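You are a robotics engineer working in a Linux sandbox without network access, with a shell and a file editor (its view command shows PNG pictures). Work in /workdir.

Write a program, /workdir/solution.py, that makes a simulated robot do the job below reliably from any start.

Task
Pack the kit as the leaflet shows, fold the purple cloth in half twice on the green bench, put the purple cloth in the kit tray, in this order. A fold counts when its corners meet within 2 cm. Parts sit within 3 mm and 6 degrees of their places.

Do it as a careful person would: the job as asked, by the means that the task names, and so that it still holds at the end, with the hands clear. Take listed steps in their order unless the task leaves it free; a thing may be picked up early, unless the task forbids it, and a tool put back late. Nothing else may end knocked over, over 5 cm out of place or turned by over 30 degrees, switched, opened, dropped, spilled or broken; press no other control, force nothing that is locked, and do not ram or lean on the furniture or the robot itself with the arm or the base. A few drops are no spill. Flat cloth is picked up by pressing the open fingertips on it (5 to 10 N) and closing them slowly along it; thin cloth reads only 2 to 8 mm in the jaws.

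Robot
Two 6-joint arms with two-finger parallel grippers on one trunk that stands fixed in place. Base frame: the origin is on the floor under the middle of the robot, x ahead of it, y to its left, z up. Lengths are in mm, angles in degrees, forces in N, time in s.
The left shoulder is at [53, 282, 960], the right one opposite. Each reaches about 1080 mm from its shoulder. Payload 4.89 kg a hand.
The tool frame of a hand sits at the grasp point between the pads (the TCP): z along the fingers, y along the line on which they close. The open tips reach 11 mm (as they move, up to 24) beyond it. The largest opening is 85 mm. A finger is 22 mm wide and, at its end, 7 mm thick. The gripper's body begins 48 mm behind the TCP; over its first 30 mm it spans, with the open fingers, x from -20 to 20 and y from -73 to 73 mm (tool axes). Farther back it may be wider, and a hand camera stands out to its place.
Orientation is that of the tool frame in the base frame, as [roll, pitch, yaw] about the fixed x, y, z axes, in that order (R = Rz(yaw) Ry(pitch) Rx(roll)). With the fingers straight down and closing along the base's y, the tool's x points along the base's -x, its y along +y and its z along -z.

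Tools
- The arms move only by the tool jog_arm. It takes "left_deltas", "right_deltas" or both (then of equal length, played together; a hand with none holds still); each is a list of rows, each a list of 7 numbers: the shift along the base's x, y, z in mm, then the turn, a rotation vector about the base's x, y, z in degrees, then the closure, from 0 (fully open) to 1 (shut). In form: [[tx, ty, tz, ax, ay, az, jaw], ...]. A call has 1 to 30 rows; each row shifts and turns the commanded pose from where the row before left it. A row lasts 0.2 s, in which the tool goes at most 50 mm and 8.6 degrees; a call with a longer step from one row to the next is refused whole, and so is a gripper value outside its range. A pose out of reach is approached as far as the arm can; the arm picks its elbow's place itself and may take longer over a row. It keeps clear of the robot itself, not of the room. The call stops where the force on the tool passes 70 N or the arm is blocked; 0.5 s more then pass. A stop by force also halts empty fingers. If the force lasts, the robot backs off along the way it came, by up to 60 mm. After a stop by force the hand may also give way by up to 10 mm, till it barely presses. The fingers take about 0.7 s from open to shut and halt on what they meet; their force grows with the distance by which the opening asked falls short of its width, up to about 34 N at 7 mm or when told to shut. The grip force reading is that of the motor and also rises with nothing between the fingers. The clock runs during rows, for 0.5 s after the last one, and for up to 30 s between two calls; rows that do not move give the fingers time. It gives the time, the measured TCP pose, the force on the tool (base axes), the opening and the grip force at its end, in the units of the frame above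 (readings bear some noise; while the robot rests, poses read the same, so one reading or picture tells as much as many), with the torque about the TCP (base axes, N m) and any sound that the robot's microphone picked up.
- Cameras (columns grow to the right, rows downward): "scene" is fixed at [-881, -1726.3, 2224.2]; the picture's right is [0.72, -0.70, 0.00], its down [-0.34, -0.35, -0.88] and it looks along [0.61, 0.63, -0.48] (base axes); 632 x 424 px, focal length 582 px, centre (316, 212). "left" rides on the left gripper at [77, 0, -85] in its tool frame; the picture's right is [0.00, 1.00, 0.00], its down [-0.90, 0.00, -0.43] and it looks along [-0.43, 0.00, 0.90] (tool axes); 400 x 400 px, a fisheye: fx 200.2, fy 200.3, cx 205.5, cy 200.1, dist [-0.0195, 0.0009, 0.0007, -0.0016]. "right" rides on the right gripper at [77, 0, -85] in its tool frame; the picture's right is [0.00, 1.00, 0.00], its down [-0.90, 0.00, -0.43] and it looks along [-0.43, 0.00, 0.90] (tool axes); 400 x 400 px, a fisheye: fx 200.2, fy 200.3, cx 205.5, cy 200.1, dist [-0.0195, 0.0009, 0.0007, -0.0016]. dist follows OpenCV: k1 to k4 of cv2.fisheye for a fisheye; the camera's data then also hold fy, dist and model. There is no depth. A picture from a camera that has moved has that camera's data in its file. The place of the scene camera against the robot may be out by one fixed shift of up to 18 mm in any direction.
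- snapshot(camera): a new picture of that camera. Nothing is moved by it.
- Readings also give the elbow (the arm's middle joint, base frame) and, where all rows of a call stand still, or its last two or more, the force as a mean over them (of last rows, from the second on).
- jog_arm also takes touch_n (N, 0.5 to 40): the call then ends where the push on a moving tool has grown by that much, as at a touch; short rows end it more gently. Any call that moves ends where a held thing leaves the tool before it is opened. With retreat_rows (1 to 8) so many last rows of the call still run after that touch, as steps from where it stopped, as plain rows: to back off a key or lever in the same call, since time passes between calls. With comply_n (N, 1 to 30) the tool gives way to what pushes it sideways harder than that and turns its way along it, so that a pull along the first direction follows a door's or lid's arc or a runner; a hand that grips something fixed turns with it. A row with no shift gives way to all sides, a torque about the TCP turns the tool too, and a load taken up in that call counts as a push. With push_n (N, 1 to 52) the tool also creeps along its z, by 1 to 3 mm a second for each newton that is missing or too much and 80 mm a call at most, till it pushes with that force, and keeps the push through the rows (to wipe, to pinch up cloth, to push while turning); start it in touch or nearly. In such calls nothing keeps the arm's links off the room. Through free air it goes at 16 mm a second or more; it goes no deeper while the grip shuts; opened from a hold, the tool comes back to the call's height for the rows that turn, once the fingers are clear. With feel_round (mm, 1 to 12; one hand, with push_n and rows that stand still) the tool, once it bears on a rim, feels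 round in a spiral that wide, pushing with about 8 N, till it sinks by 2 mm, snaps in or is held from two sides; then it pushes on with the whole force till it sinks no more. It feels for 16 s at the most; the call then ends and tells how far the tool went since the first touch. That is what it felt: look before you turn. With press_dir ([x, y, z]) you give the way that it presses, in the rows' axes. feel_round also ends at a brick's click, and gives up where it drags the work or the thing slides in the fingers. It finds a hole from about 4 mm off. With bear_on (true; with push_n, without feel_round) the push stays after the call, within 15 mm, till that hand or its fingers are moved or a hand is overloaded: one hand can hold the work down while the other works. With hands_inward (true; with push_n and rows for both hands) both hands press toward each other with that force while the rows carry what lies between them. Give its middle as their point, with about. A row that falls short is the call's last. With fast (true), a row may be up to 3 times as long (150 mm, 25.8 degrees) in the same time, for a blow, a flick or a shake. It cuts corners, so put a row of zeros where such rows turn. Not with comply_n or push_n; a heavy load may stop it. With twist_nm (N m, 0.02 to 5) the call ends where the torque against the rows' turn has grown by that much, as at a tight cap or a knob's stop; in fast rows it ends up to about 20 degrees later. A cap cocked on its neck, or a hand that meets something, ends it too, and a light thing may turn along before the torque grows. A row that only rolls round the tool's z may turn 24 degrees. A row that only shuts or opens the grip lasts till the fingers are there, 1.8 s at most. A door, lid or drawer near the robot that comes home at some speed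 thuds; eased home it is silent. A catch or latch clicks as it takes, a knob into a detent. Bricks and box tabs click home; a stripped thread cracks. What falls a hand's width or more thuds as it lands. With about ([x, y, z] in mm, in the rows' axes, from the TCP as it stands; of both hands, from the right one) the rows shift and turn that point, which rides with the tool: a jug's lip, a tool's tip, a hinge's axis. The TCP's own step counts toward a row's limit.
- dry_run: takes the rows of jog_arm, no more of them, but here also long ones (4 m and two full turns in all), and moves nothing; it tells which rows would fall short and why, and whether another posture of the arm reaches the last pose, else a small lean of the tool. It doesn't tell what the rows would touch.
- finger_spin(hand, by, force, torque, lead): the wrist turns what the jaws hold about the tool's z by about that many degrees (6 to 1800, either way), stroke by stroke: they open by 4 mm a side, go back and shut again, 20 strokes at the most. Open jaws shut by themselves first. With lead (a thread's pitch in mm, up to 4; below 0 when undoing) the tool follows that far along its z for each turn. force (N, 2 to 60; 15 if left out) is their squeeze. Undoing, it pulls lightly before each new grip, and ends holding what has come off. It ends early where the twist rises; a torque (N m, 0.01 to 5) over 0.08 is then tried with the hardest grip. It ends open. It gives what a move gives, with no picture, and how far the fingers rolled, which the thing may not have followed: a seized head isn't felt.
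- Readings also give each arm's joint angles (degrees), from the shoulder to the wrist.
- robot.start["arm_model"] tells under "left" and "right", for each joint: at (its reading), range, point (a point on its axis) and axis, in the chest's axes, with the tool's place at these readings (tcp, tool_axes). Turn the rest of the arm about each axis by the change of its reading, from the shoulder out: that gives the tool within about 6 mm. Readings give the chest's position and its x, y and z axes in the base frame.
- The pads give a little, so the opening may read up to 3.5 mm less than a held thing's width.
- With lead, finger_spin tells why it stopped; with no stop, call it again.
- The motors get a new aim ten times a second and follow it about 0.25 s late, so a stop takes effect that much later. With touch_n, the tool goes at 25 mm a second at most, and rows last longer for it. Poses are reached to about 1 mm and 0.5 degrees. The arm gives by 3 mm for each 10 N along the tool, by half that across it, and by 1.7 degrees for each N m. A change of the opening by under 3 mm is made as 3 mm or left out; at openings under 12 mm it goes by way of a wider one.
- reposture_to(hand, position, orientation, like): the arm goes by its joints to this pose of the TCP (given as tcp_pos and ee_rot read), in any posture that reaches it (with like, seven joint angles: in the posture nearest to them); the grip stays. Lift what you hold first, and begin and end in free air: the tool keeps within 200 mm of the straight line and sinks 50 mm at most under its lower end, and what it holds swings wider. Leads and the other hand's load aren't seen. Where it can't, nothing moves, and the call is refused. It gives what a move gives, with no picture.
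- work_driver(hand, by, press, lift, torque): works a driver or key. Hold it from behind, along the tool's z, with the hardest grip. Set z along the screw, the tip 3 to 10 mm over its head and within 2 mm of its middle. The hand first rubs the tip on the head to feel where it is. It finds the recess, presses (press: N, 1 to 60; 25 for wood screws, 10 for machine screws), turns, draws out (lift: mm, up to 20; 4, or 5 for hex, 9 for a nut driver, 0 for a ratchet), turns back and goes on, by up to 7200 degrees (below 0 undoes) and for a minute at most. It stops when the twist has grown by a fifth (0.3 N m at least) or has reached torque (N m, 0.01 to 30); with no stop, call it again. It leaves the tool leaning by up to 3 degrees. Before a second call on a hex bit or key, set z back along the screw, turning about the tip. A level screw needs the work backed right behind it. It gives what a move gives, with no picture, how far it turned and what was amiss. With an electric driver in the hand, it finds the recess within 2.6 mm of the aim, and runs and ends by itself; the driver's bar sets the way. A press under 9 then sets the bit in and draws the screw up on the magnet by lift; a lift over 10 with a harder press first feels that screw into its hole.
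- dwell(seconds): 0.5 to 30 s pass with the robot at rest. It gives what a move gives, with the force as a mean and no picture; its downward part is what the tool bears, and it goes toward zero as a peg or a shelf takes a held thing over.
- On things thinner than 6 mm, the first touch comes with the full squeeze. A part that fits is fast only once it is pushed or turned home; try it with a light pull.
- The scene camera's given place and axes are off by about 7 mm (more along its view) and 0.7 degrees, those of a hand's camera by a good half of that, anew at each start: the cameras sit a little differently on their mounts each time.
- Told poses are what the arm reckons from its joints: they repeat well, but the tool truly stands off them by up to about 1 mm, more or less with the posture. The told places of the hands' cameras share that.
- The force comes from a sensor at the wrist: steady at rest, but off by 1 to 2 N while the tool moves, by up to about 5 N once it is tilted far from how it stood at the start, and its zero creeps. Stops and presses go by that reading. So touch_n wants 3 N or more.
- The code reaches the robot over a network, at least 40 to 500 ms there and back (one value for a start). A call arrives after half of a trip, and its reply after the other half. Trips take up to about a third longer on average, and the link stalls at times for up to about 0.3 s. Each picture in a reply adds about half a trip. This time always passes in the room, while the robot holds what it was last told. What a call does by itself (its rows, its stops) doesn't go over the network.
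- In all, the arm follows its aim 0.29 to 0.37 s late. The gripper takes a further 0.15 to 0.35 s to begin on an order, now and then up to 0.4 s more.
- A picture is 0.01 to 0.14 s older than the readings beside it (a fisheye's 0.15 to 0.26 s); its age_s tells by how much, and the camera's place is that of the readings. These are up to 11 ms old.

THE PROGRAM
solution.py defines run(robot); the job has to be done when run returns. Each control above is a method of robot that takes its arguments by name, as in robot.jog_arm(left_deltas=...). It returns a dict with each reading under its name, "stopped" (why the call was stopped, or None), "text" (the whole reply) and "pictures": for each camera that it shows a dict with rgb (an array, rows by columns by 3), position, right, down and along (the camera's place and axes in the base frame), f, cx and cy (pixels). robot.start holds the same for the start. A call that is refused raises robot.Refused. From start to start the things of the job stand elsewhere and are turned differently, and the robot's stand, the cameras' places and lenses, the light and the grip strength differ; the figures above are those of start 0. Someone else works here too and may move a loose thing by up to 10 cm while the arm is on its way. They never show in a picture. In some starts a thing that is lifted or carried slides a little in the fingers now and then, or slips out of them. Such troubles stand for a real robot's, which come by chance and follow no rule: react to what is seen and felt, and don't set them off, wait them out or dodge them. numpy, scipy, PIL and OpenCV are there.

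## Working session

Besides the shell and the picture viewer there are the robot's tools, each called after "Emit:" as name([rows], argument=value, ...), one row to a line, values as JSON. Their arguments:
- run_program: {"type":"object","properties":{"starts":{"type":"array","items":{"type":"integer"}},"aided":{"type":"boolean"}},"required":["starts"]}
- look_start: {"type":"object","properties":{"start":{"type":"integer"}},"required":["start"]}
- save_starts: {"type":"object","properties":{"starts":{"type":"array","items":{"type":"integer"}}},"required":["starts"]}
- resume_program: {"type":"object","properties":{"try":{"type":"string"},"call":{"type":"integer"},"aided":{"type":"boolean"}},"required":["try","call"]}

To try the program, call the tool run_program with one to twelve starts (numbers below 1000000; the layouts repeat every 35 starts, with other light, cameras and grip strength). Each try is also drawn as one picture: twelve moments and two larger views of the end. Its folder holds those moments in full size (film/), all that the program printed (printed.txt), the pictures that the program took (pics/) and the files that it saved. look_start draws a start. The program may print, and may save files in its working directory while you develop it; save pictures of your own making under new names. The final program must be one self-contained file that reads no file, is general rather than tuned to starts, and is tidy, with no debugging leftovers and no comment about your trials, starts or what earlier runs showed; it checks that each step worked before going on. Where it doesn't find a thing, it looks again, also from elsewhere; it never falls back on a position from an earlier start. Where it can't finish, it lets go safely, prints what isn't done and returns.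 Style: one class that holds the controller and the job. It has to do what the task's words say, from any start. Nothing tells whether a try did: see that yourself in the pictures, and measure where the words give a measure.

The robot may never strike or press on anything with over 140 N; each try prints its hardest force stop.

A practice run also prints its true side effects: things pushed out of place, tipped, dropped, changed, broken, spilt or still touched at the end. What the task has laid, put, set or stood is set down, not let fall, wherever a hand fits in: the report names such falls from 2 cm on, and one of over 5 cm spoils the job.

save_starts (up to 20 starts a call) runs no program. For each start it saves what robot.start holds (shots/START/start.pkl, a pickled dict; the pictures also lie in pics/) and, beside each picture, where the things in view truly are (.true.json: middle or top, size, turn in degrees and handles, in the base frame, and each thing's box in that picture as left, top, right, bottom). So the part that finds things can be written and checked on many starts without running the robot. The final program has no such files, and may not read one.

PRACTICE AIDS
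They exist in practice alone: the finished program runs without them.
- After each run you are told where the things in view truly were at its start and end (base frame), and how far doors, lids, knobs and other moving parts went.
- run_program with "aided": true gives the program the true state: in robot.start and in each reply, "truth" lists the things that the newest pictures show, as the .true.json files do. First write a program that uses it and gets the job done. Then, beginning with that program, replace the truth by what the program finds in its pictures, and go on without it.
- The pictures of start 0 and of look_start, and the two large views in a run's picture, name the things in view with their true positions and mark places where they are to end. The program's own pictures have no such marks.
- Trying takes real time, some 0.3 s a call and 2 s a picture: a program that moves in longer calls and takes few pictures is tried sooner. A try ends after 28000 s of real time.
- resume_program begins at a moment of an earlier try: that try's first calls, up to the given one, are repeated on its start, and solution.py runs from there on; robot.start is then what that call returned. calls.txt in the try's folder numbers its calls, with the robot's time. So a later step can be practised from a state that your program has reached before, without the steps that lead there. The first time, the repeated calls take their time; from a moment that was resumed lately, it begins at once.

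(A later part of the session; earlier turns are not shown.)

Emit:
run_program(starts=[1,12,31,2,7,8,9,14,19,0,25,27], aided=true)

```text
start 1: the program ran to its end; ended at 232 s after 115 calls; force stops 0; side effects: none; picture: runs/052_start1/film.png
truly, at the start (base frame, mm): kit tray middle [843.0, 102.0, 769.0], turned -89.0 degrees; short black spool middle [767.0, -217.0, 766.0], turned 97.0 degrees; short red spool middle [715.0, -76.0, 766.0], turned 35.0 degrees; short teal spool middle [851.0, -225.0, 766.0], turned 170.0 degrees; short purple spool middle [852.0, -59.0, 766.0], turned -93.0 degrees; short white spool middle [896.0, -139.0, 766.0], turned 13.0 degrees; yellow bead tube middle [943.0, -86.0, 768.0], turned 76.0 degrees; pink bead tube middle [680.0, -253.0, 768.0], turned -59.0 degrees; blue bead tube middle [693.0, -130.0, 768.0], turned -16.0 degrees; orange bead tube middle [941.0, -188.0, 768.0], turned -2.0 degrees; green bead tube middle [706.0, -196.0, 768.0], turned -98.0 degrees; purple cloth middle [845.0, 407.0, 741.0], its own corners [[691.0, 527.0, 741.0], [721.0, 269.0, 742.0], [984.0, 294.0, 741.0], [955.0, 551.0, 741.0]], 100% lying open; green bench top [925.0, 310.0, 740.0], turned -90.0 degrees; kit tray top [784.0, 101.0, 745.0], turned -89.0 degrees
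truly, at the end (base frame, mm): kit tray middle [843.0, 102.0, 769.0], turned -89.0 degrees; short black spool middle [767.0, -217.0, 766.0], turned 97.0 degrees; short red spool middle [715.0, -76.0, 766.0], turned 35.0 degrees; short teal spool middle [851.0, -225.0, 766.0], turned 170.0 degrees; short purple spool middle [852.0, -59.0, 766.0], turned -93.0 degrees; short white spool middle [896.0, -139.0, 766.0], turned 13.0 degrees; yellow bead tube middle [943.0, -86.0, 768.0], turned 76.0 degrees; pink bead tube middle [680.0, -253.0, 768.0], turned -59.0 degrees; blue bead tube middle [693.0, -130.0, 768.0], turned -16.0 degrees; orange bead tube middle [941.0, -188.0, 768.0], turned -2.0 degrees; green bead tube middle [706.0, -196.0, 768.0], turned -98.0 degrees; purple cloth middle [808.0, 117.0, 754.0], its own corners [[863.0, 170.0, 763.0], [850.0, 174.0, 746.0], [864.0, 164.0, 745.0], [863.0, 172.0, 756.0]], 25% lying open; green bench top [925.0, 310.0, 740.0], turned -90.0 degrees; kit tray top [784.0, 101.0, 745.0], turned -89.0 degrees; class kit leaflet middle [1103.0, -50.0, 873.0], turned -90.0 degrees
cal [-0.4  0.2] edge -0.3 plan 174 156 (-10, 34) flat [0, 1] 
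  f1 [2, 4] [2, 3] far [1, 0] flap 1.5 far [1, 0] 
  f2 17 D [1, 0, 4, -5] T [-8, 9, 3, -3] z [1, 0, 0, 1] seen [0, 5]
  f3 36 D [7, -11, 0, 4] T [-7, 19, -3, -8] z [16, 0, 2, 9] 
  pat(4, 30, 10, 10, 3) 39 D [7, -11, 0, 3] T [-13, 21, 0, -9] z [4, 0, 0, 0] 
  pat(60, 8, 14, 14, 3) 22 D [2, -4, -1, 4] T [-2, 10, -7, -1] z [18, 1, 0, 11]

start 12: the program ran to its end; ended at 256 s after 114 calls; force stops 0; side effects: none; picture: runs/052_start12/film.png
truly, at the start (base frame, mm): kit tray middle [835.0, 112.0, 769.0], turned -92.0 degrees; short black spool middle [750.0, -233.0, 766.0], turned 18.0 degrees; short red spool middle [928.0, -169.0, 766.0], turned -122.0 degrees; short teal spool middle [708.0, -45.0, 766.0], turned 86.0 degrees; short purple spool middle [872.0, -255.0, 766.0], turned -27.0 degrees; short white spool middle [798.0, -87.0, 766.0], turned -110.0 degrees; yellow bead tube middle [697.0, -111.0, 768.0], turned -39.0 degrees; pink bead tube middle [820.0, -145.0, 768.0], turned -135.0 degrees; blue bead tube middle [691.0, -239.0, 768.0], turned 149.0 degrees; orange bead tube middle [956.0, -106.0, 768.0], turned -80.0 degrees; green bead tube middle [748.0, -137.0, 768.0], turned 0.0 degrees; purple cloth middle [848.0, 364.0, 741.0], its own corners [[701.0, 492.0, 741.0], [717.0, 233.0, 741.0], [981.0, 244.0, 741.0], [965.0, 502.0, 741.0]], 100% lying open; green bench top [925.0, 310.0, 740.0], turned -90.0 degrees; kit tray top [776.0, 114.0, 745.0], turned -92.0 degrees
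truly, at the end (base frame, mm): kit tray middle [835.0, 112.0, 769.0], turned -92.0 degrees; short black spool middle [750.0, -233.0, 766.0], turned 18.0 degrees; short red spool middle [928.0, -169.0, 766.0], turned -122.0 degrees; short teal spool middle [708.0, -45.0, 766.0], turned 86.0 degrees; short purple spool middle [872.0, -255.0, 766.0], turned -27.0 degrees; short white spool middle [798.0, -87.0, 766.0], turned -110.0 degrees; yellow bead tube middle [697.0, -111.0, 768.0], turned -39.0 degrees; pink bead tube middle [820.0, -145.0, 768.0], turned -135.0 degrees; blue bead tube middle [691.0, -239.0, 768.0], turned 149.0 degrees; orange bead tube middle [956.0, -106.0, 768.0], turned -80.0 degrees; green bead tube middle [748.0, -137.0, 768.0], turned 0.0 degrees; purple cloth middle [779.0, 103.0, 756.0], its own corners [[858.0, 145.0, 746.0], [841.0, 146.0, 746.0], [837.0, 154.0, 749.0], [837.0, 140.0, 748.0]], 23% lying open; green bench top [925.0, 310.0, 740.0], turned -90.0 degrees; kit tray top [776.0, 114.0, 745.0], turned -92.0 degrees; class kit leaflet middle [1103.0, -38.0, 873.0], turned -90.0 degrees
cal [ 0.4 -0.8] edge 0.6 plan 190 156 (-10, 44) flat [1, 1] 
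  f1 [7, 5] [1, 4]  #53 STOP row 2 (left hand): the held thing left the tool;  far [3, 0] flap 0.1 far [0, 1] 
  f2 19 D [7, 2, 3, -12] T [-4, 6, 3, -6] z [8, 0, 0, 5] seen [11, 4]
  f3 20 D [8, -2, 3, -9] T [1, -4, 3, 1] z [10, 0, 16, 18] 
  pat(18, 18, 20, 20, 6) 21 D [11, -1, 0, -10] T [-6, 0, 7, -2] z [0, 0, 6, 5] 
  pat(8, 8, 0, 0, 6) 23 D [12, -2, -1, -9] T [-9, 1, 10, -2] z [0, 0, 3, 2]

start 31: the program ran to its end; ended at 237 s after 120 calls; force stops 0; side effects: none; picture: runs/052_start31/film.png
truly, at the start (base frame, mm): kit tray middle [815.0, 64.0, 769.0], turned 85.0 degrees; short black spool middle [781.0, -122.0, 766.0], turned 81.0 degrees; short red spool middle [871.0, -189.0, 766.0], turned -40.0 degrees; short teal spool middle [752.0, -213.0, 766.0], turned 163.0 degrees; short purple spool middle [761.0, -299.0, 766.0], turned -76.0 degrees; short white spool middle [894.0, -336.0, 766.0], turned 95.0 degrees; yellow bead tube middle [958.0, -102.0, 768.0], turned 110.0 degrees; pink bead tube middle [828.0, -313.0, 768.0], turned 161.0 degrees; blue bead tube middle [953.0, -168.0, 768.0], turned -77.0 degrees; orange bead tube middle [863.0, -132.0, 768.0], turned -77.0 degrees; green bead tube middle [726.0, -102.0, 768.0], turned -80.0 degrees; purple cloth middle [816.0, 399.0, 741.0], its own corners [[676.0, 536.0, 741.0], [677.0, 276.0, 741.0], [941.0, 271.0, 741.0], [941.0, 530.0, 741.0]], 100% lying open; green bench top [925.0, 260.0, 740.0], turned -90.0 degrees; kit tray top [874.0, 59.0, 745.0], turned 85.0 degrees
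truly, at the end (base frame, mm): kit tray middle [815.0, 64.0, 769.0], turned 85.0 degrees; short black spool middle [781.0, -122.0, 766.0], turned 81.0 degrees; short red spool middle [871.0, -189.0, 766.0], turned -40.0 degrees; short teal spool middle [752.0, -213.0, 766.0], turned 163.0 degrees; short purple spool middle [761.0, -299.0, 766.0], turned -76.0 degrees; short white spool middle [894.0, -336.0, 766.0], turned 95.0 degrees; yellow bead tube middle [958.0, -102.0, 768.0], turned 110.0 degrees; pink bead tube middle [828.0, -313.0, 768.0], turned 161.0 degrees; blue bead tube middle [953.0, -168.0, 768.0], turned -77.0 degrees; orange bead tube middle [863.0, -132.0, 768.0], turned -77.0 degrees; green bead tube middle [726.0, -102.0, 768.0], turned -80.0 degrees; purple cloth middle [875.0, 50.0, 755.0], its own corners [[919.0, 124.0, 755.0], [936.0, 100.0, 746.0], [935.0, 106.0, 747.0], [938.0, 95.0, 749.0]], 26% lying open; green bench top [925.0, 260.0, 740.0], turned -90.0 degrees; kit tray top [874.0, 59.0, 745.0], turned 85.0 degrees; class kit leaflet middle [1093.0, -144.0, 873.0], turned -88.0 degrees
cal [ 0.9 -0.1] edge 0.8 plan 161 136 (0, 30)  #29 STOP row 2 (left hand): the held thing left the tool;  flat [1, 0] 
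  f1 [6, 3] [1, 2]  #63 STOP row 2 (left hand): the held thing left the tool;  far [2, 1] flap -0.8 far [1, 1] 
  f2 16 D [6, -1, 0, -5] T [5, 1, 0, -6] z [2, 0, 0, 2] seen [4, 10]   #97 REACH
   #100 REACH
   #101 REACH

  f3 24 D [8, -4, 1, -6] T [6, -6, 4, -4] z [17, 0, 6, 18]    #104 REACH
   #109 REACH

  pat(8, 8, 0, 0, 6) 32 D [3, -2, 3, -4] T [19, -6, -1, -12] z [10, 0, 1, 5]    #112 REACH
   #118 REACH

  pat(28, 28, 0, 44, 5) 35 D [3, -2, 2, -4] T [22, -7, -2, -12] z [9, 0, 1, 3]

start 2: the program ran to its end; ended at 235 s after 119 calls; force stops 0; side effects: none; picture: runs/052_start2/film.png
truly, at the start (base frame, mm): kit tray middle [779.0, 111.0, 769.0], turned -90.0 degrees; short black spool middle [657.0, -135.0, 766.0], turned 152.0 degrees; short red spool middle [830.0, -135.0, 766.0], turned 54.0 degrees; short teal spool middle [713.0, -239.0, 766.0], turned 142.0 degrees; short purple spool middle [772.0, -304.0, 766.0], turned 49.0 degrees; short white spool middle [888.0, -219.0, 766.0], turned -55.0 degrees; yellow bead tube middle [823.0, -55.0, 768.0], turned -22.0 degrees; pink bead tube middle [740.0, -141.0, 768.0], turned -60.0 degrees; blue bead tube middle [841.0, -277.0, 768.0], turned 10.0 degrees; orange bead tube middle [790.0, -188.0, 768.0], turned 4.0 degrees; green bead tube middle [869.0, -40.0, 768.0], turned 72.0 degrees; purple cloth middle [847.0, 415.0, 741.0], its own corners [[726.0, 568.0, 741.0], [695.0, 310.0, 741.0], [956.0, 272.0, 741.0], [988.0, 529.0, 741.0]], 100% lying open; green bench top [875.0, 310.0, 740.0], turned -90.0 degrees; kit tray top [720.0, 111.0, 745.0], turned -90.0 degrees
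truly, at the end (base frame, mm): kit tray middle [772.0, 123.0, 769.0], turned -90.0 degrees; short black spool middle [657.0, -135.0, 766.0], turned 152.0 degrees; short red spool middle [830.0, -135.0, 766.0], turned 54.0 degrees; short teal spool middle [713.0, -239.0, 766.0], turned 142.0 degrees; short purple spool middle [772.0, -304.0, 766.0], turned 49.0 degrees; short white spool middle [888.0, -219.0, 766.0], turned -55.0 degrees; yellow bead tube middle [823.0, -55.0, 768.0], turned -22.0 degrees; pink bead tube middle [740.0, -141.0, 768.0], turned -60.0 degrees; blue bead tube middle [841.0, -277.0, 768.0], turned 10.0 degrees; orange bead tube middle [790.0, -188.0, 768.0], turned 4.0 degrees; green bead tube middle [869.0, -40.0, 768.0], turned 72.0 degrees; purple cloth middle [745.0, 149.0, 755.0], its own corners [[790.0, 213.0, 779.0], [792.0, 199.0, 746.0], [793.0, 199.0, 746.0], [794.0, 193.0, 745.0]], 21% lying open; green bench top [875.0, 310.0, 740.0], turned -90.0 degrees; kit tray top [713.0, 123.0, 745.0], turned -90.0 degrees; class kit leaflet middle [1049.0, -62.0, 873.0], turned -89.0 degrees
cal [ 0.  -0.4] edge 0.2 plan 153 136 (0, 22) flat [0, 0] 
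  f1 [1, 6] [5, 4]  #56 STOP row 2 (left hand): the held thing left the tool;  far [0, 2] flap -0.8 far [-2, 3] 
  f2 20 D [6, 2, 0, -8] T [8, 1, -4, -6] z [0, 0, 1, 2] seen [-1, 9]
  f3 27 D [10, -7, 3, -5] T [6, -7, 4, -3] z [17, 0, 11, 20] 
  pat(60, 8, 14, 14, 3) 43 D [15, -3, -4, -7] T [9, 0, -2, -7] z [35, 0, 0, 2]  #114 STOP row 1 (left hand): the held thing left the tool;  
  pat(18, 18, 20, 20, 6) 40 D [7, -2, -1, -5] T [10, -1, -2, -7] z [34, 1, 1, 0]

start 7: the program ran to its end; ended at 269 s after 118 calls; force stops 0; side effects: none; picture: runs/052_start7/film.png
truly, at the start (base frame, mm): kit tray middle [823.0, 48.0, 769.0], turned -86.0 degrees; short black spool middle [919.0, -148.0, 766.0], turned 176.0 degrees; short red spool middle [838.0, -355.0, 766.0], turned 71.0 degrees; short teal spool middle [937.0, -291.0, 766.0], turned 130.0 degrees; short purple spool middle [704.0, -347.0, 766.0], turned -54.0 degrees; short white spool middle [807.0, -167.0, 766.0], turned 32.0 degrees; yellow bead tube middle [862.0, -112.0, 768.0], turned 70.0 degrees; pink bead tube middle [724.0, -182.0, 768.0], turned -152.0 degrees; blue bead tube middle [765.0, -310.0, 768.0], turned -45.0 degrees; orange bead tube middle [818.0, -236.0, 768.0], turned -161.0 degrees; green bead tube middle [738.0, -257.0, 768.0], turned 172.0 degrees; purple cloth middle [868.0, 353.0, 741.0], its own corners [[769.0, 521.0, 741.0], [702.0, 270.0, 741.0], [955.0, 196.0, 741.0], [1022.0, 446.0, 741.0]], 100% lying open; green bench top [925.0, 260.0, 740.0], turned -90.0 degrees; kit tray top [764.0, 44.0, 745.0], turned -86.0 degrees
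truly, at the end (base frame, mm): kit tray middle [823.0, 48.0, 769.0], turned -86.0 degrees; short black spool middle [919.0, -148.0, 766.0], turned 176.0 degrees; short red spool middle [838.0, -355.0, 766.0], turned 71.0 degrees; short teal spool middle [937.0, -291.0, 766.0], turned 130.0 degrees; short purple spool middle [704.0, -347.0, 766.0], turned -54.0 degrees; short white spool middle [807.0, -167.0, 766.0], turned 32.0 degrees; yellow bead tube middle [862.0, -112.0, 768.0], turned 70.0 degrees; pink bead tube middle [724.0, -182.0, 768.0], turned -152.0 degrees; blue bead tube middle [765.0, -310.0, 768.0], turned -45.0 degrees; orange bead tube middle [818.0, -236.0, 768.0], turned -161.0 degrees; green bead tube middle [738.0, -257.0, 768.0], turned 172.0 degrees; purple cloth middle [751.0, 13.0, 753.0], its own corners [[811.0, 82.0, 748.0], [810.0, 72.0, 746.0], [810.0, 74.0, 747.0], [806.0, 68.0, 748.0]], 26% lying open; green bench top [925.0, 260.0, 740.0], turned -90.0 degrees; kit tray top [764.0, 44.0, 745.0], turned -86.0 degrees; class kit leaflet middle [1091.0, -128.0, 873.0], turned -90.0 degrees
cal [ 0.1 -1. ] edge -0.0 plan 145 136 (0, 22) flat [1, -1] 
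  f1 [3, 10] [6, 7] far [2, -1] flap -1.4 far [-1, 3] 
  f2 18 D [9, 0, -1, -8] T [-1, 6, -4, 0] z [0, 1, 0, 2] seen [8, 5]
  f3 16 D [9, -2, 0, -7] T [1, -1, 0, 0] z [6, 0, 2, 6] 
  pat(28, 28, 0, 44, 5) 15 D [6, -1, 1, -7] T [4, -1, -1, -2] z [0, 0, 1, 2] 
  pat(4, 30, 10, 10, 3) 15 D [7, -1, 1, -7] T [4, -2, -1, -2] z [2, 0, 1, 2]

start 8: the program ran to its end; ended at 245 s after 115 calls; force stops 0; side effects: none; picture: runs/052_start8/film.png
truly, at the start (base frame, mm): kit tray middle [781.0, 61.0, 769.0], turned -91.0 degrees; short black spool middle [764.0, -240.0, 766.0], turned 116.0 degrees; short red spool middle [798.0, -104.0, 766.0], turned 16.0 degrees; short teal spool middle [669.0, -225.0, 766.0], turned 117.0 degrees; short purple spool middle [672.0, -334.0, 766.0], turned 88.0 degrees; short white spool middle [890.0, -168.0, 766.0], turned -74.0 degrees; yellow bead tube middle [719.0, -325.0, 768.0], turned 85.0 degrees; pink bead tube middle [872.0, -106.0, 768.0], turned -141.0 degrees; blue bead tube middle [799.0, -158.0, 768.0], turned -10.0 degrees; orange bead tube middle [688.0, -98.0, 768.0], turned -77.0 degrees; green bead tube middle [789.0, -343.0, 768.0], turned 167.0 degrees; purple cloth middle [849.0, 367.0, 741.0], its own corners [[759.0, 540.0, 741.0], [679.0, 293.0, 741.0], [928.0, 205.0, 741.0], [1009.0, 452.0, 741.0]], 100% lying open; green bench top [875.0, 260.0, 740.0], turned -90.0 degrees; kit tray top [722.0, 62.0, 745.0], turned -91.0 degrees
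truly, at the end (base frame, mm): kit tray middle [781.0, 61.0, 769.0], turned -91.0 degrees; short black spool middle [764.0, -240.0, 766.0], turned 116.0 degrees; short red spool middle [798.0, -104.0, 766.0], turned 16.0 degrees; short teal spool middle [669.0, -225.0, 766.0], turned 117.0 degrees; short purple spool middle [672.0, -334.0, 766.0], turned 88.0 degrees; short white spool middle [890.0, -168.0, 766.0], turned -74.0 degrees; yellow bead tube middle [719.0, -325.0, 768.0], turned 85.0 degrees; pink bead tube middle [872.0, -106.0, 768.0], turned -141.0 degrees; blue bead tube middle [799.0, -158.0, 768.0], turned -10.0 degrees; orange bead tube middle [688.0, -98.0, 768.0], turned -77.0 degrees; green bead tube middle [789.0, -343.0, 768.0], turned 167.0 degrees; purple cloth middle [726.0, 54.0, 755.0], its own corners [[796.0, 105.0, 746.0], [782.0, 108.0, 746.0], [788.0, 113.0, 746.0], [780.0, 106.0, 748.0]], 23% lying open; green bench top [875.0, 260.0, 740.0], turned -90.0 degrees; kit tray top [722.0, 62.0, 745.0], turned -91.0 degrees; class kit leaflet middle [1044.0, -106.0, 873.0], turned -89.0 degrees
cal [-0.6  0.2] edge 0.1 plan 145 136 (0, 10) flat [0, 0] 
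  f1 [2, 10] [14, 8]  #53 STOP row 2 (left hand): the held thing left the tool;   #63 STOP row 2 (left hand): the held thing left the tool;  far [-3, 6] flap -1.5 far [-3, 6] 
  f2 28 D [3, 5, 1, -9] T [6, -3, -14, 11] z [3, 0, 0, 4] seen [3, 6]
  f3 19 D [5, -2, 4, -6] T [-9, 7, 5, -2] z [6, 0, 4, 16] 
  pat(35, 35, 0, 0, 10) 17 D [5, -3, 4, -7] T [-9, 3, 3, 3] z [3, 0, 0, 4] 
  pat(18, 18, 20, 20, 6) 16 D [5, -3, 4, -6] T [-9, 3, 3, 3] z [0, 0, 0, 2]

start 9: the program ran to its end; ended at 247 s after 118 calls; force stops 0; side effects: none; picture: runs/052_start9/film.png
truly, at the start (base frame, mm): kit tray middle [763.0, 101.0, 769.0], turned -89.0 degrees; short black spool middle [728.0, -266.0, 766.0], turned 62.0 degrees; short red spool middle [700.0, -88.0, 766.0], turned -30.0 degrees; short teal spool middle [643.0, -252.0, 766.0], turned -79.0 degrees; short purple spool middle [807.0, -157.0, 766.0], turned -160.0 degrees; short white spool middle [796.0, -53.0, 766.0], turned -155.0 degrees; yellow bead tube middle [884.0, -266.0, 768.0], turned -77.0 degrees; pink bead tube middle [919.0, -94.0, 768.0], turned 93.0 degrees; blue bead tube middle [855.0, -95.0, 768.0], turned -55.0 degrees; orange bead tube middle [739.0, -175.0, 768.0], turned -131.0 degrees; green bead tube middle [890.0, -179.0, 768.0], turned 70.0 degrees; purple cloth middle [825.0, 412.0, 741.0], its own corners [[669.0, 530.0, 741.0], [704.0, 272.0, 741.0], [966.0, 301.0, 741.0], [932.0, 558.0, 741.0]], 100% lying open; green bench top [875.0, 310.0, 740.0], turned -90.0 degrees; kit tray top [704.0, 100.0, 745.0], turned -89.0 degrees
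truly, at the end (base frame, mm): kit tray middle [763.0, 101.0, 769.0], turned -89.0 degrees; short black spool middle [728.0, -266.0, 766.0], turned 62.0 degrees; short red spool middle [700.0, -88.0, 766.0], turned -30.0 degrees; short teal spool middle [643.0, -252.0, 766.0], turned -79.0 degrees; short purple spool middle [807.0, -157.0, 766.0], turned -160.0 degrees; short white spool middle [796.0, -53.0, 766.0], turned -155.0 degrees; yellow bead tube middle [884.0, -266.0, 768.0], turned -77.0 degrees; pink bead tube middle [919.0, -94.0, 768.0], turned 93.0 degrees; blue bead tube middle [855.0, -95.0, 768.0], turned -55.0 degrees; orange bead tube middle [739.0, -175.0, 768.0], turned -131.0 degrees; green bead tube middle [890.0, -179.0, 768.0], turned 70.0 degrees; purple cloth middle [706.0, 95.0, 755.0], its own corners [[774.0, 156.0, 746.0], [759.0, 148.0, 746.0], [758.0, 154.0, 747.0], [770.0, 140.0, 746.0]], 24% lying open; green bench top [875.0, 310.0, 740.0], turned -90.0 degrees; kit tray top [704.0, 100.0, 745.0], turned -89.0 degrees; class kit leaflet middle [1053.0, -50.0, 873.0], turned -90.0 degrees
cal [-0.7  0.1] edge -0.2 plan 145 136 (0, 18) flat [0, 1] 
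  f1 [4, 6] [4, 5]  #56 STOP row 2 (left hand): the held thing left the tool;  far [1, 0] flap -0.8 far [-1, 2] 
  f2 20 D [8, 0, 0, -8] T [5, 4, -1, -7] z [5, 0, 0, 3] seen [4, 12]
  f3 18 D [9, -3, 1, -8] T [-5, 2, 8, -6] z [5, 0, 9, 1] 
  pat(8, 8, 0, 0, 6) 20 D [10, -5, -2, -3] T [-2, 3, 9, -11] z [1, 0, 1, 1] 
  pat(18, 18, 20, 20, 6) 18 D [11, -6, -2, -3] T [-1, 3, 8, -10] z [0, 0, 1, 0]

start 14: the program ran to its end; ended at 253 s after 123 calls; force stops 0; side effects: none; picture: runs/052_start14/film.png
truly, at the start (base frame, mm): kit tray middle [772.0, 44.0, 769.0], turned -100.0 degrees; short black spool middle [847.0, -203.0, 766.0], turned 176.0 degrees; short red spool middle [694.0, -265.0, 766.0], turned 50.0 degrees; short teal spool middle [904.0, -302.0, 766.0], turned -45.0 degrees; short purple spool middle [842.0, -143.0, 766.0], turned -133.0 degrees; short white spool middle [654.0, -327.0, 766.0], turned 8.0 degrees; yellow bead tube middle [749.0, -264.0, 768.0], turned 109.0 degrees; pink bead tube middle [798.0, -281.0, 768.0], turned -26.0 degrees; blue bead tube middle [760.0, -161.0, 768.0], turned -152.0 degrees; orange bead tube middle [675.0, -194.0, 768.0], turned 180.0 degrees; green bead tube middle [748.0, -218.0, 768.0], turned -75.0 degrees; purple cloth middle [783.0, 332.0, 741.0], its own corners [[637.0, 463.0, 741.0], [650.0, 203.0, 741.0], [914.0, 210.0, 741.0], [902.0, 470.0, 741.0]], 100% lying open; green bench top [875.0, 260.0, 740.0], turned -90.0 degrees; kit tray top [714.0, 54.0, 745.0], turned -100.0 degrees
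truly, at the end (base frame, mm): kit tray middle [775.0, 44.0, 769.0], turned -100.0 degrees; short black spool middle [847.0, -203.0, 766.0], turned 176.0 degrees; short red spool middle [694.0, -265.0, 766.0], turned 50.0 degrees; short teal spool middle [904.0, -302.0, 766.0], turned -45.0 degrees; short purple spool middle [842.0, -143.0, 766.0], turned -133.0 degrees; short white spool middle [654.0, -327.0, 766.0], turned 8.0 degrees; yellow bead tube middle [749.0, -264.0, 768.0], turned 109.0 degrees; pink bead tube middle [798.0, -281.0, 768.0], turned -26.0 degrees; blue bead tube middle [760.0, -161.0, 768.0], turned -152.0 degrees; orange bead tube middle [675.0, -194.0, 768.0], turned 180.0 degrees; green bead tube middle [748.0, -218.0, 768.0], turned -75.0 degrees; purple cloth middle [748.0, 69.0, 755.0], its own corners [[813.0, 113.0, 784.0], [810.0, 113.0, 745.0], [808.0, 102.0, 765.0], [807.0, 96.0, 772.0]], 24% lying open; green bench top [875.0, 260.0, 740.0], turned -90.0 degrees; kit tray top [717.0, 55.0, 745.0], turned -100.0 degrees; class kit leaflet middle [1053.0, -100.0, 873.0], turned -90.0 degrees
cal [-0.6 -0.1] edge 0.1 plan 145 136 (0, 10)  #35 STOP row 2 (left hand): the held thing left the tool;  flat [1, 1] 
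  f1 [3, 8] [8, 7]  #60 STOP row 2 (left hand): the held thing left the tool;   #70 STOP row 2 (left hand): the held thing left the tool;  far [-1, 2] flap -0.2 far [-2, 4] 
  f2 16 D [5, 4, 2, -10] T [4, 3, -6, -1] z [1, 1, 0, 2] seen [1, 7]
  f3 21 D [1, 2, 7, -10] T [4, -6, 2, 0] z [13, 0, 7, 16] 
  pat(18, 18, 20, 20, 6) 19 D [2, 2, 6, -10] T [6, -7, 1, -1] z [6, 0, 8, 13] 
  pat(60, 8, 14, 14, 3) 39 D [7, 4, -3, -7] T [4, 6, -3, -7] z [39, 0, 20, 27]

start 19: the program ran to its end; ended at 249 s after 121 calls; force stops 0; side effects: none; picture: runs/052_start19/film.png
truly, at the start (base frame, mm): kit tray middle [794.0, 153.0, 769.0], turned -89.0 degrees; short black spool middle [906.0, -82.0, 766.0], turned -172.0 degrees; short red spool middle [666.0, -83.0, 766.0], turned 117.0 degrees; short teal spool middle [812.0, -11.0, 766.0], turned -9.0 degrees; short purple spool middle [735.0, -158.0, 766.0], turned 8.0 degrees; short white spool middle [835.0, -136.0, 766.0], turned 156.0 degrees; yellow bead tube middle [717.0, -101.0, 768.0], turned 90.0 degrees; pink bead tube middle [649.0, -212.0, 768.0], turned -147.0 degrees; blue bead tube middle [745.0, -23.0, 768.0], turned -159.0 degrees; orange bead tube middle [877.0, -223.0, 768.0], turned 124.0 degrees; green bead tube middle [896.0, -8.0, 768.0], turned -170.0 degrees; purple cloth middle [820.0, 468.0, 741.0], its own corners [[729.0, 640.0, 741.0], [651.0, 392.0, 741.0], [900.0, 307.0, 741.0], [979.0, 555.0, 741.0]], 100% lying open; green bench top [875.0, 360.0, 740.0], turned -90.0 degrees; kit tray top [735.0, 152.0, 745.0], turned -89.0 degrees
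truly, at the end (base frame, mm): kit tray middle [794.0, 153.0, 769.0], turned -89.0 degrees; short black spool middle [906.0, -82.0, 766.0], turned -172.0 degrees; short red spool middle [666.0, -83.0, 766.0], turned 117.0 degrees; short teal spool middle [812.0, -11.0, 766.0], turned -9.0 degrees; short purple spool middle [735.0, -158.0, 766.0], turned 8.0 degrees; short white spool middle [835.0, -136.0, 766.0], turned 156.0 degrees; yellow bead tube middle [717.0, -101.0, 768.0], turned 90.0 degrees; pink bead tube middle [649.0, -212.0, 768.0], turned -147.0 degrees; blue bead tube middle [745.0, -23.0, 768.0], turned -159.0 degrees; orange bead tube middle [877.0, -223.0, 768.0], turned 124.0 degrees; green bead tube middle [896.0, -8.0, 768.0], turned -170.0 degrees; purple cloth middle [731.0, 121.0, 754.0], its own corners [[801.0, 184.0, 746.0], [781.0, 167.0, 746.0], [782.0, 179.0, 747.0], [791.0, 168.0, 746.0]], 26% lying open; green bench top [875.0, 360.0, 740.0], turned -90.0 degrees; kit tray top [735.0, 152.0, 745.0], turned -89.0 degrees; class kit leaflet middle [1053.0, 0.0, 873.0], turned -90.0 degrees
cal [-0.4  0.3] edge 1.4 plan 185 136 (0, 46)  #35 STOP row 2 (left hand): the held thing left the tool;  flat [0, -1] 
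  f1 [4, 5] [-1, 4] far [4, 1] flap 0.8 far [5, 1] 
  f2 23 D [9, -7, 0, -3] T [-6, 11, 5, -10] z [0, 0, 0, 0] seen [12, 1]
  f3 23 D [13, -9, 2, -6] T [-2, 1, 5, -4] z [5, 0, 12, 3] 
  pat(4, 30, 10, 10, 3) 24 D [14, -10, -1, -3] T [-2, 1, 9, -7] z [0, 0, 0, 0] 
  pat(8, 8, 0, 0, 6) 26 D [15, -11, -2, -3] T [-1, 0, 8, -6] z [0, 0, 1, 0]

start 0: the program ran to its end; ended at 226 s after 117 calls; force stops 0; side effects: none; picture: runs/052_start0/film.png
truly, at the start (base frame, mm): kit tray middle [782.0, 114.0, 769.0], turned -85.0 degrees; short black spool middle [793.0, -98.0, 766.0], turned 95.0 degrees; short red spool middle [838.0, -203.0, 766.0], turned -81.0 degrees; short teal spool middle [898.0, -148.0, 766.0], turned 91.0 degrees; short purple spool middle [854.0, -48.0, 766.0], turned 89.0 degrees; short white spool middle [606.0, -250.0, 766.0], turned 70.0 degrees; yellow bead tube middle [650.0, -166.0, 768.0], turned -62.0 degrees; pink bead tube middle [778.0, -299.0, 768.0], turned 33.0 degrees; blue bead tube middle [736.0, -190.0, 768.0], turned -5.0 degrees; orange bead tube middle [874.0, -300.0, 768.0], turned 96.0 degrees; green bead tube middle [889.0, -236.0, 768.0], turned 24.0 degrees; purple cloth middle [805.0, 388.0, 741.0], its own corners [[689.0, 545.0, 741.0], [650.0, 287.0, 741.0], [910.0, 244.0, 741.0], [950.0, 498.0, 741.0]], 100% lying open; green bench top [875.0, 310.0, 740.0], turned -90.0 degrees; kit tray top [724.0, 109.0, 745.0], turned -85.0 degrees
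truly, at the end (base frame, mm): kit tray middle [782.0, 114.0, 769.0], turned -85.0 degrees; short black spool middle [793.0, -98.0, 766.0], turned 95.0 degrees; short red spool middle [838.0, -203.0, 766.0], turned -81.0 degrees; short teal spool middle [898.0, -148.0, 766.0], turned 91.0 degrees; short purple spool middle [854.0, -48.0, 766.0], turned 89.0 degrees; short white spool middle [606.0, -250.0, 766.0], turned 70.0 degrees; yellow bead tube middle [650.0, -166.0, 768.0], turned -62.0 degrees; pink bead tube middle [778.0, -299.0, 768.0], turned 33.0 degrees; blue bead tube middle [736.0, -190.0, 768.0], turned -5.0 degrees; orange bead tube middle [874.0, -300.0, 768.0], turned 96.0 degrees; green bead tube middle [889.0, -236.0, 768.0], turned 24.0 degrees; purple cloth middle [730.0, 99.0, 756.0], its own corners [[794.0, 164.0, 746.0], [778.0, 158.0, 746.0], [776.0, 165.0, 747.0], [791.0, 151.0, 746.0]], 24% lying open; green bench top [875.0, 310.0, 740.0], turned -90.0 degrees; kit tray top [724.0, 109.0, 745.0], turned -85.0 degrees; class kit leaflet middle [1053.0, -50.0, 873.0], turned -90.0 degrees
cal [0.3 0.9] edge -0.7 plan 145 136 (0, 24)  #32 STOP row 2 (left hand): the held thing left the tool;  flat [1, 1] 
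  f1 [2, 5] [4, 3] far [0, 3] flap -0.5 far [-2, 3] 
  f2 15 D [6, 0, -1, -5] T [1, 5, 1, -7] z [0, 1, 1, 1] seen [5, 7]
  f3 16 D [8, -5, 2, -5] T [-4, 1, 6, -4] z [3, 0, 11, 0] 
  pat(35, 35, 0, 0, 10) 20 D [9, -6, -2, -2] T [-1, 3, 9, -11] z [0, 0, 1, 0] 
  pat(8, 8, 0, 0, 6) 21 D [10, -6, -2, -2] T [-4, 4, 10, -10] z [0, 0, 1, 0]

start 25: the program ran to its end; ended at 267 s after 115 calls; force stops 0; side effects: none; picture: runs/052_start25/film.png
truly, at the start (base frame, mm): kit tray middle [821.0, 39.0, 769.0], turned -92.0 degrees; short black spool middle [845.0, -254.0, 766.0], turned 76.0 degrees; short red spool middle [821.0, -130.0, 766.0], turned 60.0 degrees; short teal spool middle [925.0, -278.0, 766.0], turned 150.0 degrees; short purple spool middle [829.0, -193.0, 766.0], turned -101.0 degrees; short white spool middle [766.0, -347.0, 766.0], turned -102.0 degrees; yellow bead tube middle [710.0, -299.0, 768.0], turned 76.0 degrees; pink bead tube middle [741.0, -187.0, 768.0], turned 136.0 degrees; blue bead tube middle [758.0, -289.0, 768.0], turned 88.0 degrees; orange bead tube middle [758.0, -125.0, 768.0], turned -109.0 degrees; green bead tube middle [838.0, -311.0, 768.0], turned 94.0 degrees; purple cloth middle [806.0, 372.0, 741.0], its own corners [[666.0, 508.0, 741.0], [669.0, 247.0, 741.0], [933.0, 244.0, 741.0], [931.0, 503.0, 741.0]], 100% lying open; green bench top [925.0, 260.0, 740.0], turned -90.0 degrees; kit tray top [762.0, 41.0, 745.0], turned -92.0 degrees
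truly, at the end (base frame, mm): kit tray middle [821.0, 39.0, 769.0], turned -92.0 degrees; short black spool middle [845.0, -254.0, 766.0], turned 76.0 degrees; short red spool middle [821.0, -130.0, 766.0], turned 60.0 degrees; short teal spool middle [925.0, -278.0, 766.0], turned 150.0 degrees; short purple spool middle [829.0, -193.0, 766.0], turned -101.0 degrees; short white spool middle [766.0, -347.0, 766.0], turned -102.0 degrees; yellow bead tube middle [710.0, -299.0, 768.0], turned 76.0 degrees; pink bead tube middle [741.0, -187.0, 768.0], turned 136.0 degrees; blue bead tube middle [758.0, -289.0, 768.0], turned 88.0 degrees; orange bead tube middle [758.0, -125.0, 768.0], turned -109.0 degrees; green bead tube middle [838.0, -311.0, 768.0], turned 94.0 degrees; purple cloth middle [761.0, 31.0, 756.0], its own corners [[840.0, 80.0, 746.0], [802.0, 81.0, 746.0], [816.0, 82.0, 748.0], [822.0, 74.0, 746.0]], 23% lying open; green bench top [925.0, 260.0, 740.0], turned -90.0 degrees; kit tray top [762.0, 41.0, 745.0], turned -92.0 degrees; class kit leaflet middle [1087.0, -81.0, 873.0], turned -89.0 degrees
cal [1.3 1. ] edge -0.1 plan 145 136 (0, 18)  #29 STOP row 2 (left hand): the held thing left the tool;  flat [2, 1] 
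  f1 [4, 5] [2, 4] far [2, 1] flap -0.1 far [1, 3] 
  f2 16 D [8, 0, -2, -7] T [-2, 3, -3, 2] z [12, 0, 0, 11] seen [12, 12]
  f3 21 D [12, -6, -1, -6] T [-5, 2, 3, 0] z [0, 0, 14, 6] 
  pat(28, 28, 0, 44, 5) 34 D [15, -11, -2, -2] T [-12, 11, 6, -5] z [0, 0, 4, 0] 
  pat(8, 8, 0, 0, 6) 38 D [16, -13, -1, -2] T [-12, 13, 5, -5] z [0, 0, 2, 0]

start 27: the program ran to its end; ended at 296 s after 122 calls; force stops 0; side effects: none; picture: runs/052_start27/film.png
truly, at the start (base frame, mm): kit tray middle [783.0, 138.0, 769.0], turned -89.0 degrees; short black spool middle [661.0, -210.0, 766.0], turned -77.0 degrees; short red spool middle [797.0, -153.0, 766.0], turned 89.0 degrees; short teal spool middle [717.0, -148.0, 766.0], turned -82.0 degrees; short purple spool middle [749.0, -47.0, 766.0], turned 110.0 degrees; short white spool middle [902.0, -240.0, 766.0], turned -95.0 degrees; yellow bead tube middle [871.0, -42.0, 768.0], turned 177.0 degrees; pink bead tube middle [811.0, -29.0, 768.0], turned 32.0 degrees; blue bead tube middle [739.0, -207.0, 768.0], turned -152.0 degrees; orange bead tube middle [856.0, -113.0, 768.0], turned 129.0 degrees; green bead tube middle [920.0, -109.0, 768.0], turned 77.0 degrees; purple cloth middle [785.0, 463.0, 741.0], its own corners [[656.0, 609.0, 741.0], [640.0, 350.0, 744.0], [902.0, 327.0, 741.0], [920.0, 585.0, 741.0]], 100% lying open; green bench top [875.0, 360.0, 740.0], turned -90.0 degrees; kit tray top [724.0, 137.0, 745.0], turned -89.0 degrees
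truly, at the end (base frame, mm): kit tray middle [787.0, 140.0, 769.0], turned -90.0 degrees; short black spool middle [661.0, -210.0, 766.0], turned -77.0 degrees; short red spool middle [797.0, -153.0, 766.0], turned 89.0 degrees; short teal spool middle [717.0, -148.0, 766.0], turned -82.0 degrees; short purple spool middle [749.0, -47.0, 766.0], turned 110.0 degrees; short white spool middle [902.0, -240.0, 766.0], turned -95.0 degrees; yellow bead tube middle [871.0, -42.0, 768.0], turned 177.0 degrees; pink bead tube middle [811.0, -29.0, 768.0], turned 32.0 degrees; blue bead tube middle [739.0, -207.0, 768.0], turned -152.0 degrees; orange bead tube middle [856.0, -113.0, 768.0], turned 129.0 degrees; green bead tube middle [920.0, -109.0, 768.0], turned 77.0 degrees; purple cloth middle [759.0, 159.0, 755.0], its own corners [[825.0, 210.0, 784.0], [808.0, 210.0, 746.0], [808.0, 201.0, 750.0], [817.0, 194.0, 776.0]], 23% lying open; green bench top [875.0, 360.0, 740.0], turned -90.0 degrees; kit tray top [728.0, 139.0, 745.0], turned -90.0 degrees; class kit leaflet middle [1052.0, -57.0, 873.0], turned -90.0 degrees
cal [-0.3 -1.6] edge -0.1 plan 161 136 (0, 30)  #35 STOP row 2 (left hand): the held thing left the tool;  flat [-1, -2] 
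  f1 [5, 8] [9, 7]  #60 STOP row 2 (left hand): the held thing left the tool;  far [-2, 2] flap -2.1 far [-3, 3] 
  f2 18 D [4, 4, 1, -9] T [3, 0, -10, 6] z [1, 0, 0, 1] seen [3, 4]
  f3 20 D [6, 0, 4, -9] T [-4, 6, -1, -2] z [16, 0, 5, 12] 
  pat(60, 8, 14, 14, 3) 50 D [8, 1, -5, -4] T [-1, 9, 2, -10] z [49, 0, 5, 35] 
  pat(8, 8, 0, 0, 6) 42 D [12, -1, -7, -4] T [-2, 9, 2, -9] z [38, 0, 4, 30]
```

```bash
cd /workdir; cat dev/c36.py; cat mk.sh; for d in runs/04[5-9]_*; do if grep -q "fold2m(b" $d/solution.py && tail -25 $d/solution.py | grep -q fold2m; then echo $d; cut -c1-160 $d/printed.txt | head -14; fi; done | head -90
```

```text
def rows(h,p0,R0,seq):
    out=[]
    for p,R in seq:
        out.append([*map(float,np.array(p)-p0),*map(float,Rot.from_matrix(R@R0.T).as_rotvec(degrees=True)),0.]); p0,R0=np.array(p,float),R
    return out
def run(robot):
    b=B(robot); p0,R0=b.pose(L)
    for E in (592,642):
      for y in (310,380,450):
        for roll in (90,-90):
          out=''
          for T in (60,70,80):
            out+=f' T{T}:'
            for br in (-45,-35,-25,-15,0,20,35):
                R=att(br,T,roll); p=np.array([E-5,y,725])-R[:,2]*24
                r=robot.dry_run(left_deltas=rows(L,p0,R0,[([E-20,y,880],att(br,20,roll*.7)),(p-R[:,2]*45+[0,0,60],R),(p-R[:,2]*45,R),(p,R)]))
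                t=r['text']; out+='b' if 'body' in t else 'x' if 'short' in t and 'short by' in t else '.'
          print(E,y,roll,out)
    print(t[:300])
cd /workdir; cat dev/m.py dev/w.py dev/q.py dev/r.py dev/s.py dev/u.py dev/v.py dev/x.py dev/y.py dev/z.py dev/$1.py > solution.py; python -m py_compile solution.py; date
runs/046_start0
0 {'short': 20, 'dy': 28, 'sq': 6} f1 [6, 6] [6, 4]   f2 18 D [3, 5, 4, -11] T [-3, 6, 0, -3] 0.27
  TRAY 28 85 8 30 6 5 gap 4.0   hang 20 D [4, 6, 0, -10] T [-4, 2, 6, -4] z [265, 249, 266, 259] 0.16
   down 20 D [4, 5, 1, -11] T [-4, 2, 6, -4] z [28, 11, 28, 21] 0.2
   f3 19 D [4, 4, 3, -11] T [0, 4, 1, -5] z [17, 5, 10, 13] 0.23
   in tray [7, -3] [61, 56] x [-42, 79] 778.0
runs/046_start1
1 {} f1 [-5, 11] [3, 11]   f2 28 D [1, -7, 7, -1] T [13, -12, -1, 0] z [0, 9, 3, 0] 0.3
  TRAY 20 70 8 30 6 5 gap 5.5   hang 28 D [-1, -5, 8, -3] T [0, 1, -1, 0] z [245, 270, 246, 248] 0.15
   down 28 D [-1, -5, 9, -3] T [1, 1, -2, 1] z [9, 33, 9, 10] 0.18
   f3 18 D [-1, -1, 9, -7] T [9, -6, -5, 2] z [10, 14, 5, 6] 0.2
   in tray [7, 0] [65, -51] x [-59, 68] 782.0
runs/046_start10
0 {'short': 20, 'dy': 28} f1 [5, 5] [4, 3]   f2 16 D [2, 5, 4, -11] T [5, 1, -3, -3] 0.26
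  TRAY 20 70 8 30 6 5 gap 3.3   hang 20 D [5, 1, 5, -11] T [0, 0, 2, -2] z [276, 262, 259, 264] 0.14
   down 20 D [5, 1, 4, -11] T [0, 0, 2, -2] z [38, 25, 21, 27] 0.19
   f3 19 D [8, -2, 2, -8] T [-3, 2, 6, -6] z [27, 15, 12, 17] 0.21
   in tray [5, -4] [60, 52] x [-56, 67] 779.0
runs/046_start11
1 {'short': 18, 'dy': 25} f1 [5, 8] [5, 5]   f2 25 D [3, -9, 11, -5] T [6, -7, -2, 3] z [0, 16, 1, 1] 0.28
  TRAY 20 70 14 30 6 5 gap 8.3   hang 248 D [18, -31, -5, 19] T [2, -10, -1, 9] z [47, 274, 268, 32] 0.13
   down 79 D [-25, 11, 43, -28] T [-6, -9, -4, 20] z [4, 40, 31, 6] 0.27
   f3 79 D [-30, 19, 44, -33] T [-6, -16, 2, 20] z [5, 34, 14, 6] 0.28
   in tray [-6, 20] [42, -23] x [-72, 81] 782.0
runs/046_start14
1 {'short': 18, 'dy': 25, 'zr': 45} f1 [2, 7] [5, 6]   f2 20 D [2, 0, 2, -5] T [7, -13, 1, 5] 0.27
  TRAY 20 70 8 30 6 5 gap 5.8   hang 24 D [-2, 2, 6, -6] T [-2, 2, 2, -2] z [245, 268, 255, 251] 0.16
   down 21 D [-3, 4, 6, -7] T [-2, 1, 3, -2] z [7, 27, 18, 13] 0.2
   f3 20 D [-4, 6, 8, -10] T [0, -8, 3, 4] z [5, 10, 7, 6] 0.23
   in tray [8, 7] [62, -51] x [-40, 69] 781.0
runs/046_start19
1 {} f1 [4, 8] [2, 8]   f2 18 D [0, -1, 9, -9] T [7, -8, -1, 2] z [0, 7, 1, 1] 0.29
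  TRAY 24 85 8 30 6 5 gap 3.9   hang 18 D [0, 4, 6, -9] T [4, 0, -7, 2] z [249, 264, 252, 256] 0.15
   down 18 D [0, 5, 5, -10] T [4, 1, -7, 2] z [10, 25, 13, 17] 0.19
   f3 21 D [-2, 6, 7, -11] T [-2, 1, 0, 1] z [8, 17, 5, 14] 0.22
   in tray [5, 9] [58, -53] x [-51, 74] 783.0
runs/046_start21
0 {'short': 20, 'dy': 28} f1 [2, 6] [4, 4]   f2 11 D [3, 0, 3, -5] T [6, -5, -5, 3] 0.28
  TRAY 34 85 8 30 6 5 gap 3.9   hang 20 D [3, 3, 1, -8] T [-4, -1, 9, -4] z [281, 261, 267, 271] 0.16
   down 20 D [3, 3, 2, -8] T [-4, -1, 9, -4] z [43, 23, 29, 34] 0.2
   f3 17 D [5, -1, 3, -6] T [3, -2, 3, -5] z [34, 20, 17, 27] 0.22
   in tray [6, -8] [51, 53] x [-46, 64] 787.0
runs/046_start22
1 {'short': 18, 'dy': 25, 'wd': [4, 24, 6]} f1 [7, 5] [0, 0]   f2 18 D [9, -5, -4, 1] T [1, -2, -1, 2] z [0, 11, 6, 1] 0.26
  TRAY 28 85 8 30 6 5 gap 4.0   hang 20 D [8, -3, -3, -2] T [-3, 2, 1, 0] z [251, 266, 266, 261] 0.16
   down 19 D [8, -3, -3, -2] T [-2, 2, 0, 0] z [13, 28, 28, 23] 0.18
   f3 22 D [5, 2, -3, -4] T [-9, 9, 4, -4] z [5, 18, 5, 9] 0.22
   in tray [6, 4] [65, -48] x [-61, 62] 779.0
runs/046_start25
1 {'short': 18, 'dy': 25} f1 [2, 7] [5, 5]   f2 18 D [8, -3, -5, 0] T [1, 1, 0, -2] z [0, 13, 13, 1] 0.26
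  TRAY 20 70 8 30 6 5 gap 4.3   hang 21 D [8, -3, -4, 0] T [-2, 0, 1, 1] z [263, 278, 268, 257] 0.15
   down 21 D [7, -3, -5, 0] T [-2, 1, 0, 0] z [26, 41, 31, 20] 0.19
   f3 29 D [9, 0, -4, -5] T [-7, 6, 5, -4] z [11, 35, 15, 13] 0.21
   in tray [0, 3] [63, -45] x [-63, 64] 781.0
runs/046_start28
1 {'short': 18, 'dy': 25} f1 [4, 8] [5, 7]   f2 16 D [8, -5, -3, 0] T [2, -3, 3, -2] z [0, 9, 1, 1] 0.27
  TRAY 24 85 8 30 6 5 gap 8.4   hang 27 D [9, -10, 0, 1] T [-7, -1, 5, 3] z [263, 280, 256, 265] 0.16
   down 27 D [8, -10, 1, 1] T [-7, -2, 5, 4] z [25, 42, 18, 26] 0.21
   f3 26 D [5, -1, -2, -2] T [-12, 1, 12, -1] z [6, 21, 13, 12] 0.22
   in tray [4, 5] [58, -57] x [-58, 61] 775.0
runs/046_start3
0 {'short': 20, 'dy': 28, 'wd': [4, 24, 6]} f1 [7, 4] [-6, 3]   f2 13 D [6, -2, 0, -4] T [3, 1, 2, -5] 0.27
  TRAY 24 85 14 30 6 5 gap 5.1   hang 33 D [7, -5, 2, -4] T [-1, 0, 1, 0] z [279, 249, 267, 261] 0.16
   down 33 D [8, -5, 2, -4] T [-1, 0, 1, 0] z [45, 15, 32, 26] 0.2
   f3 32 D [12, -9, -1, -2] T [12, -10, -2, 0] z [17, 5, 7, 9] 0.23
   in tray [14, -14] [69, 44] x [-46, 81] 778.0
runs/046_start6
1 {'short': 18, 'dy': 25, 'sq': 6} f1 [5, 9] [6, 7]   f2 21 D [1, 2, 5, -8] T [6, -14, 6, 2] 0.28
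  TRAY 20 70 8 30 6 5 gap 4.1   hang 25 D [-2, 4, 8, -10] T [1, -2, 0, 1] z [248, 270, 264, 250] 0.14
   down 25 D [-2, 4, 9, -11] T [0, -2, 1, 1] z [11, 33, 26, 13] 0.2
   f3 21 D [-3, 5, 8, -10] T [-6, -1, 8, -1] z [4, 16, 13, 6] 0.23
   in tray [2, 2] [64, -46] x [-67, 75] 782.0
```

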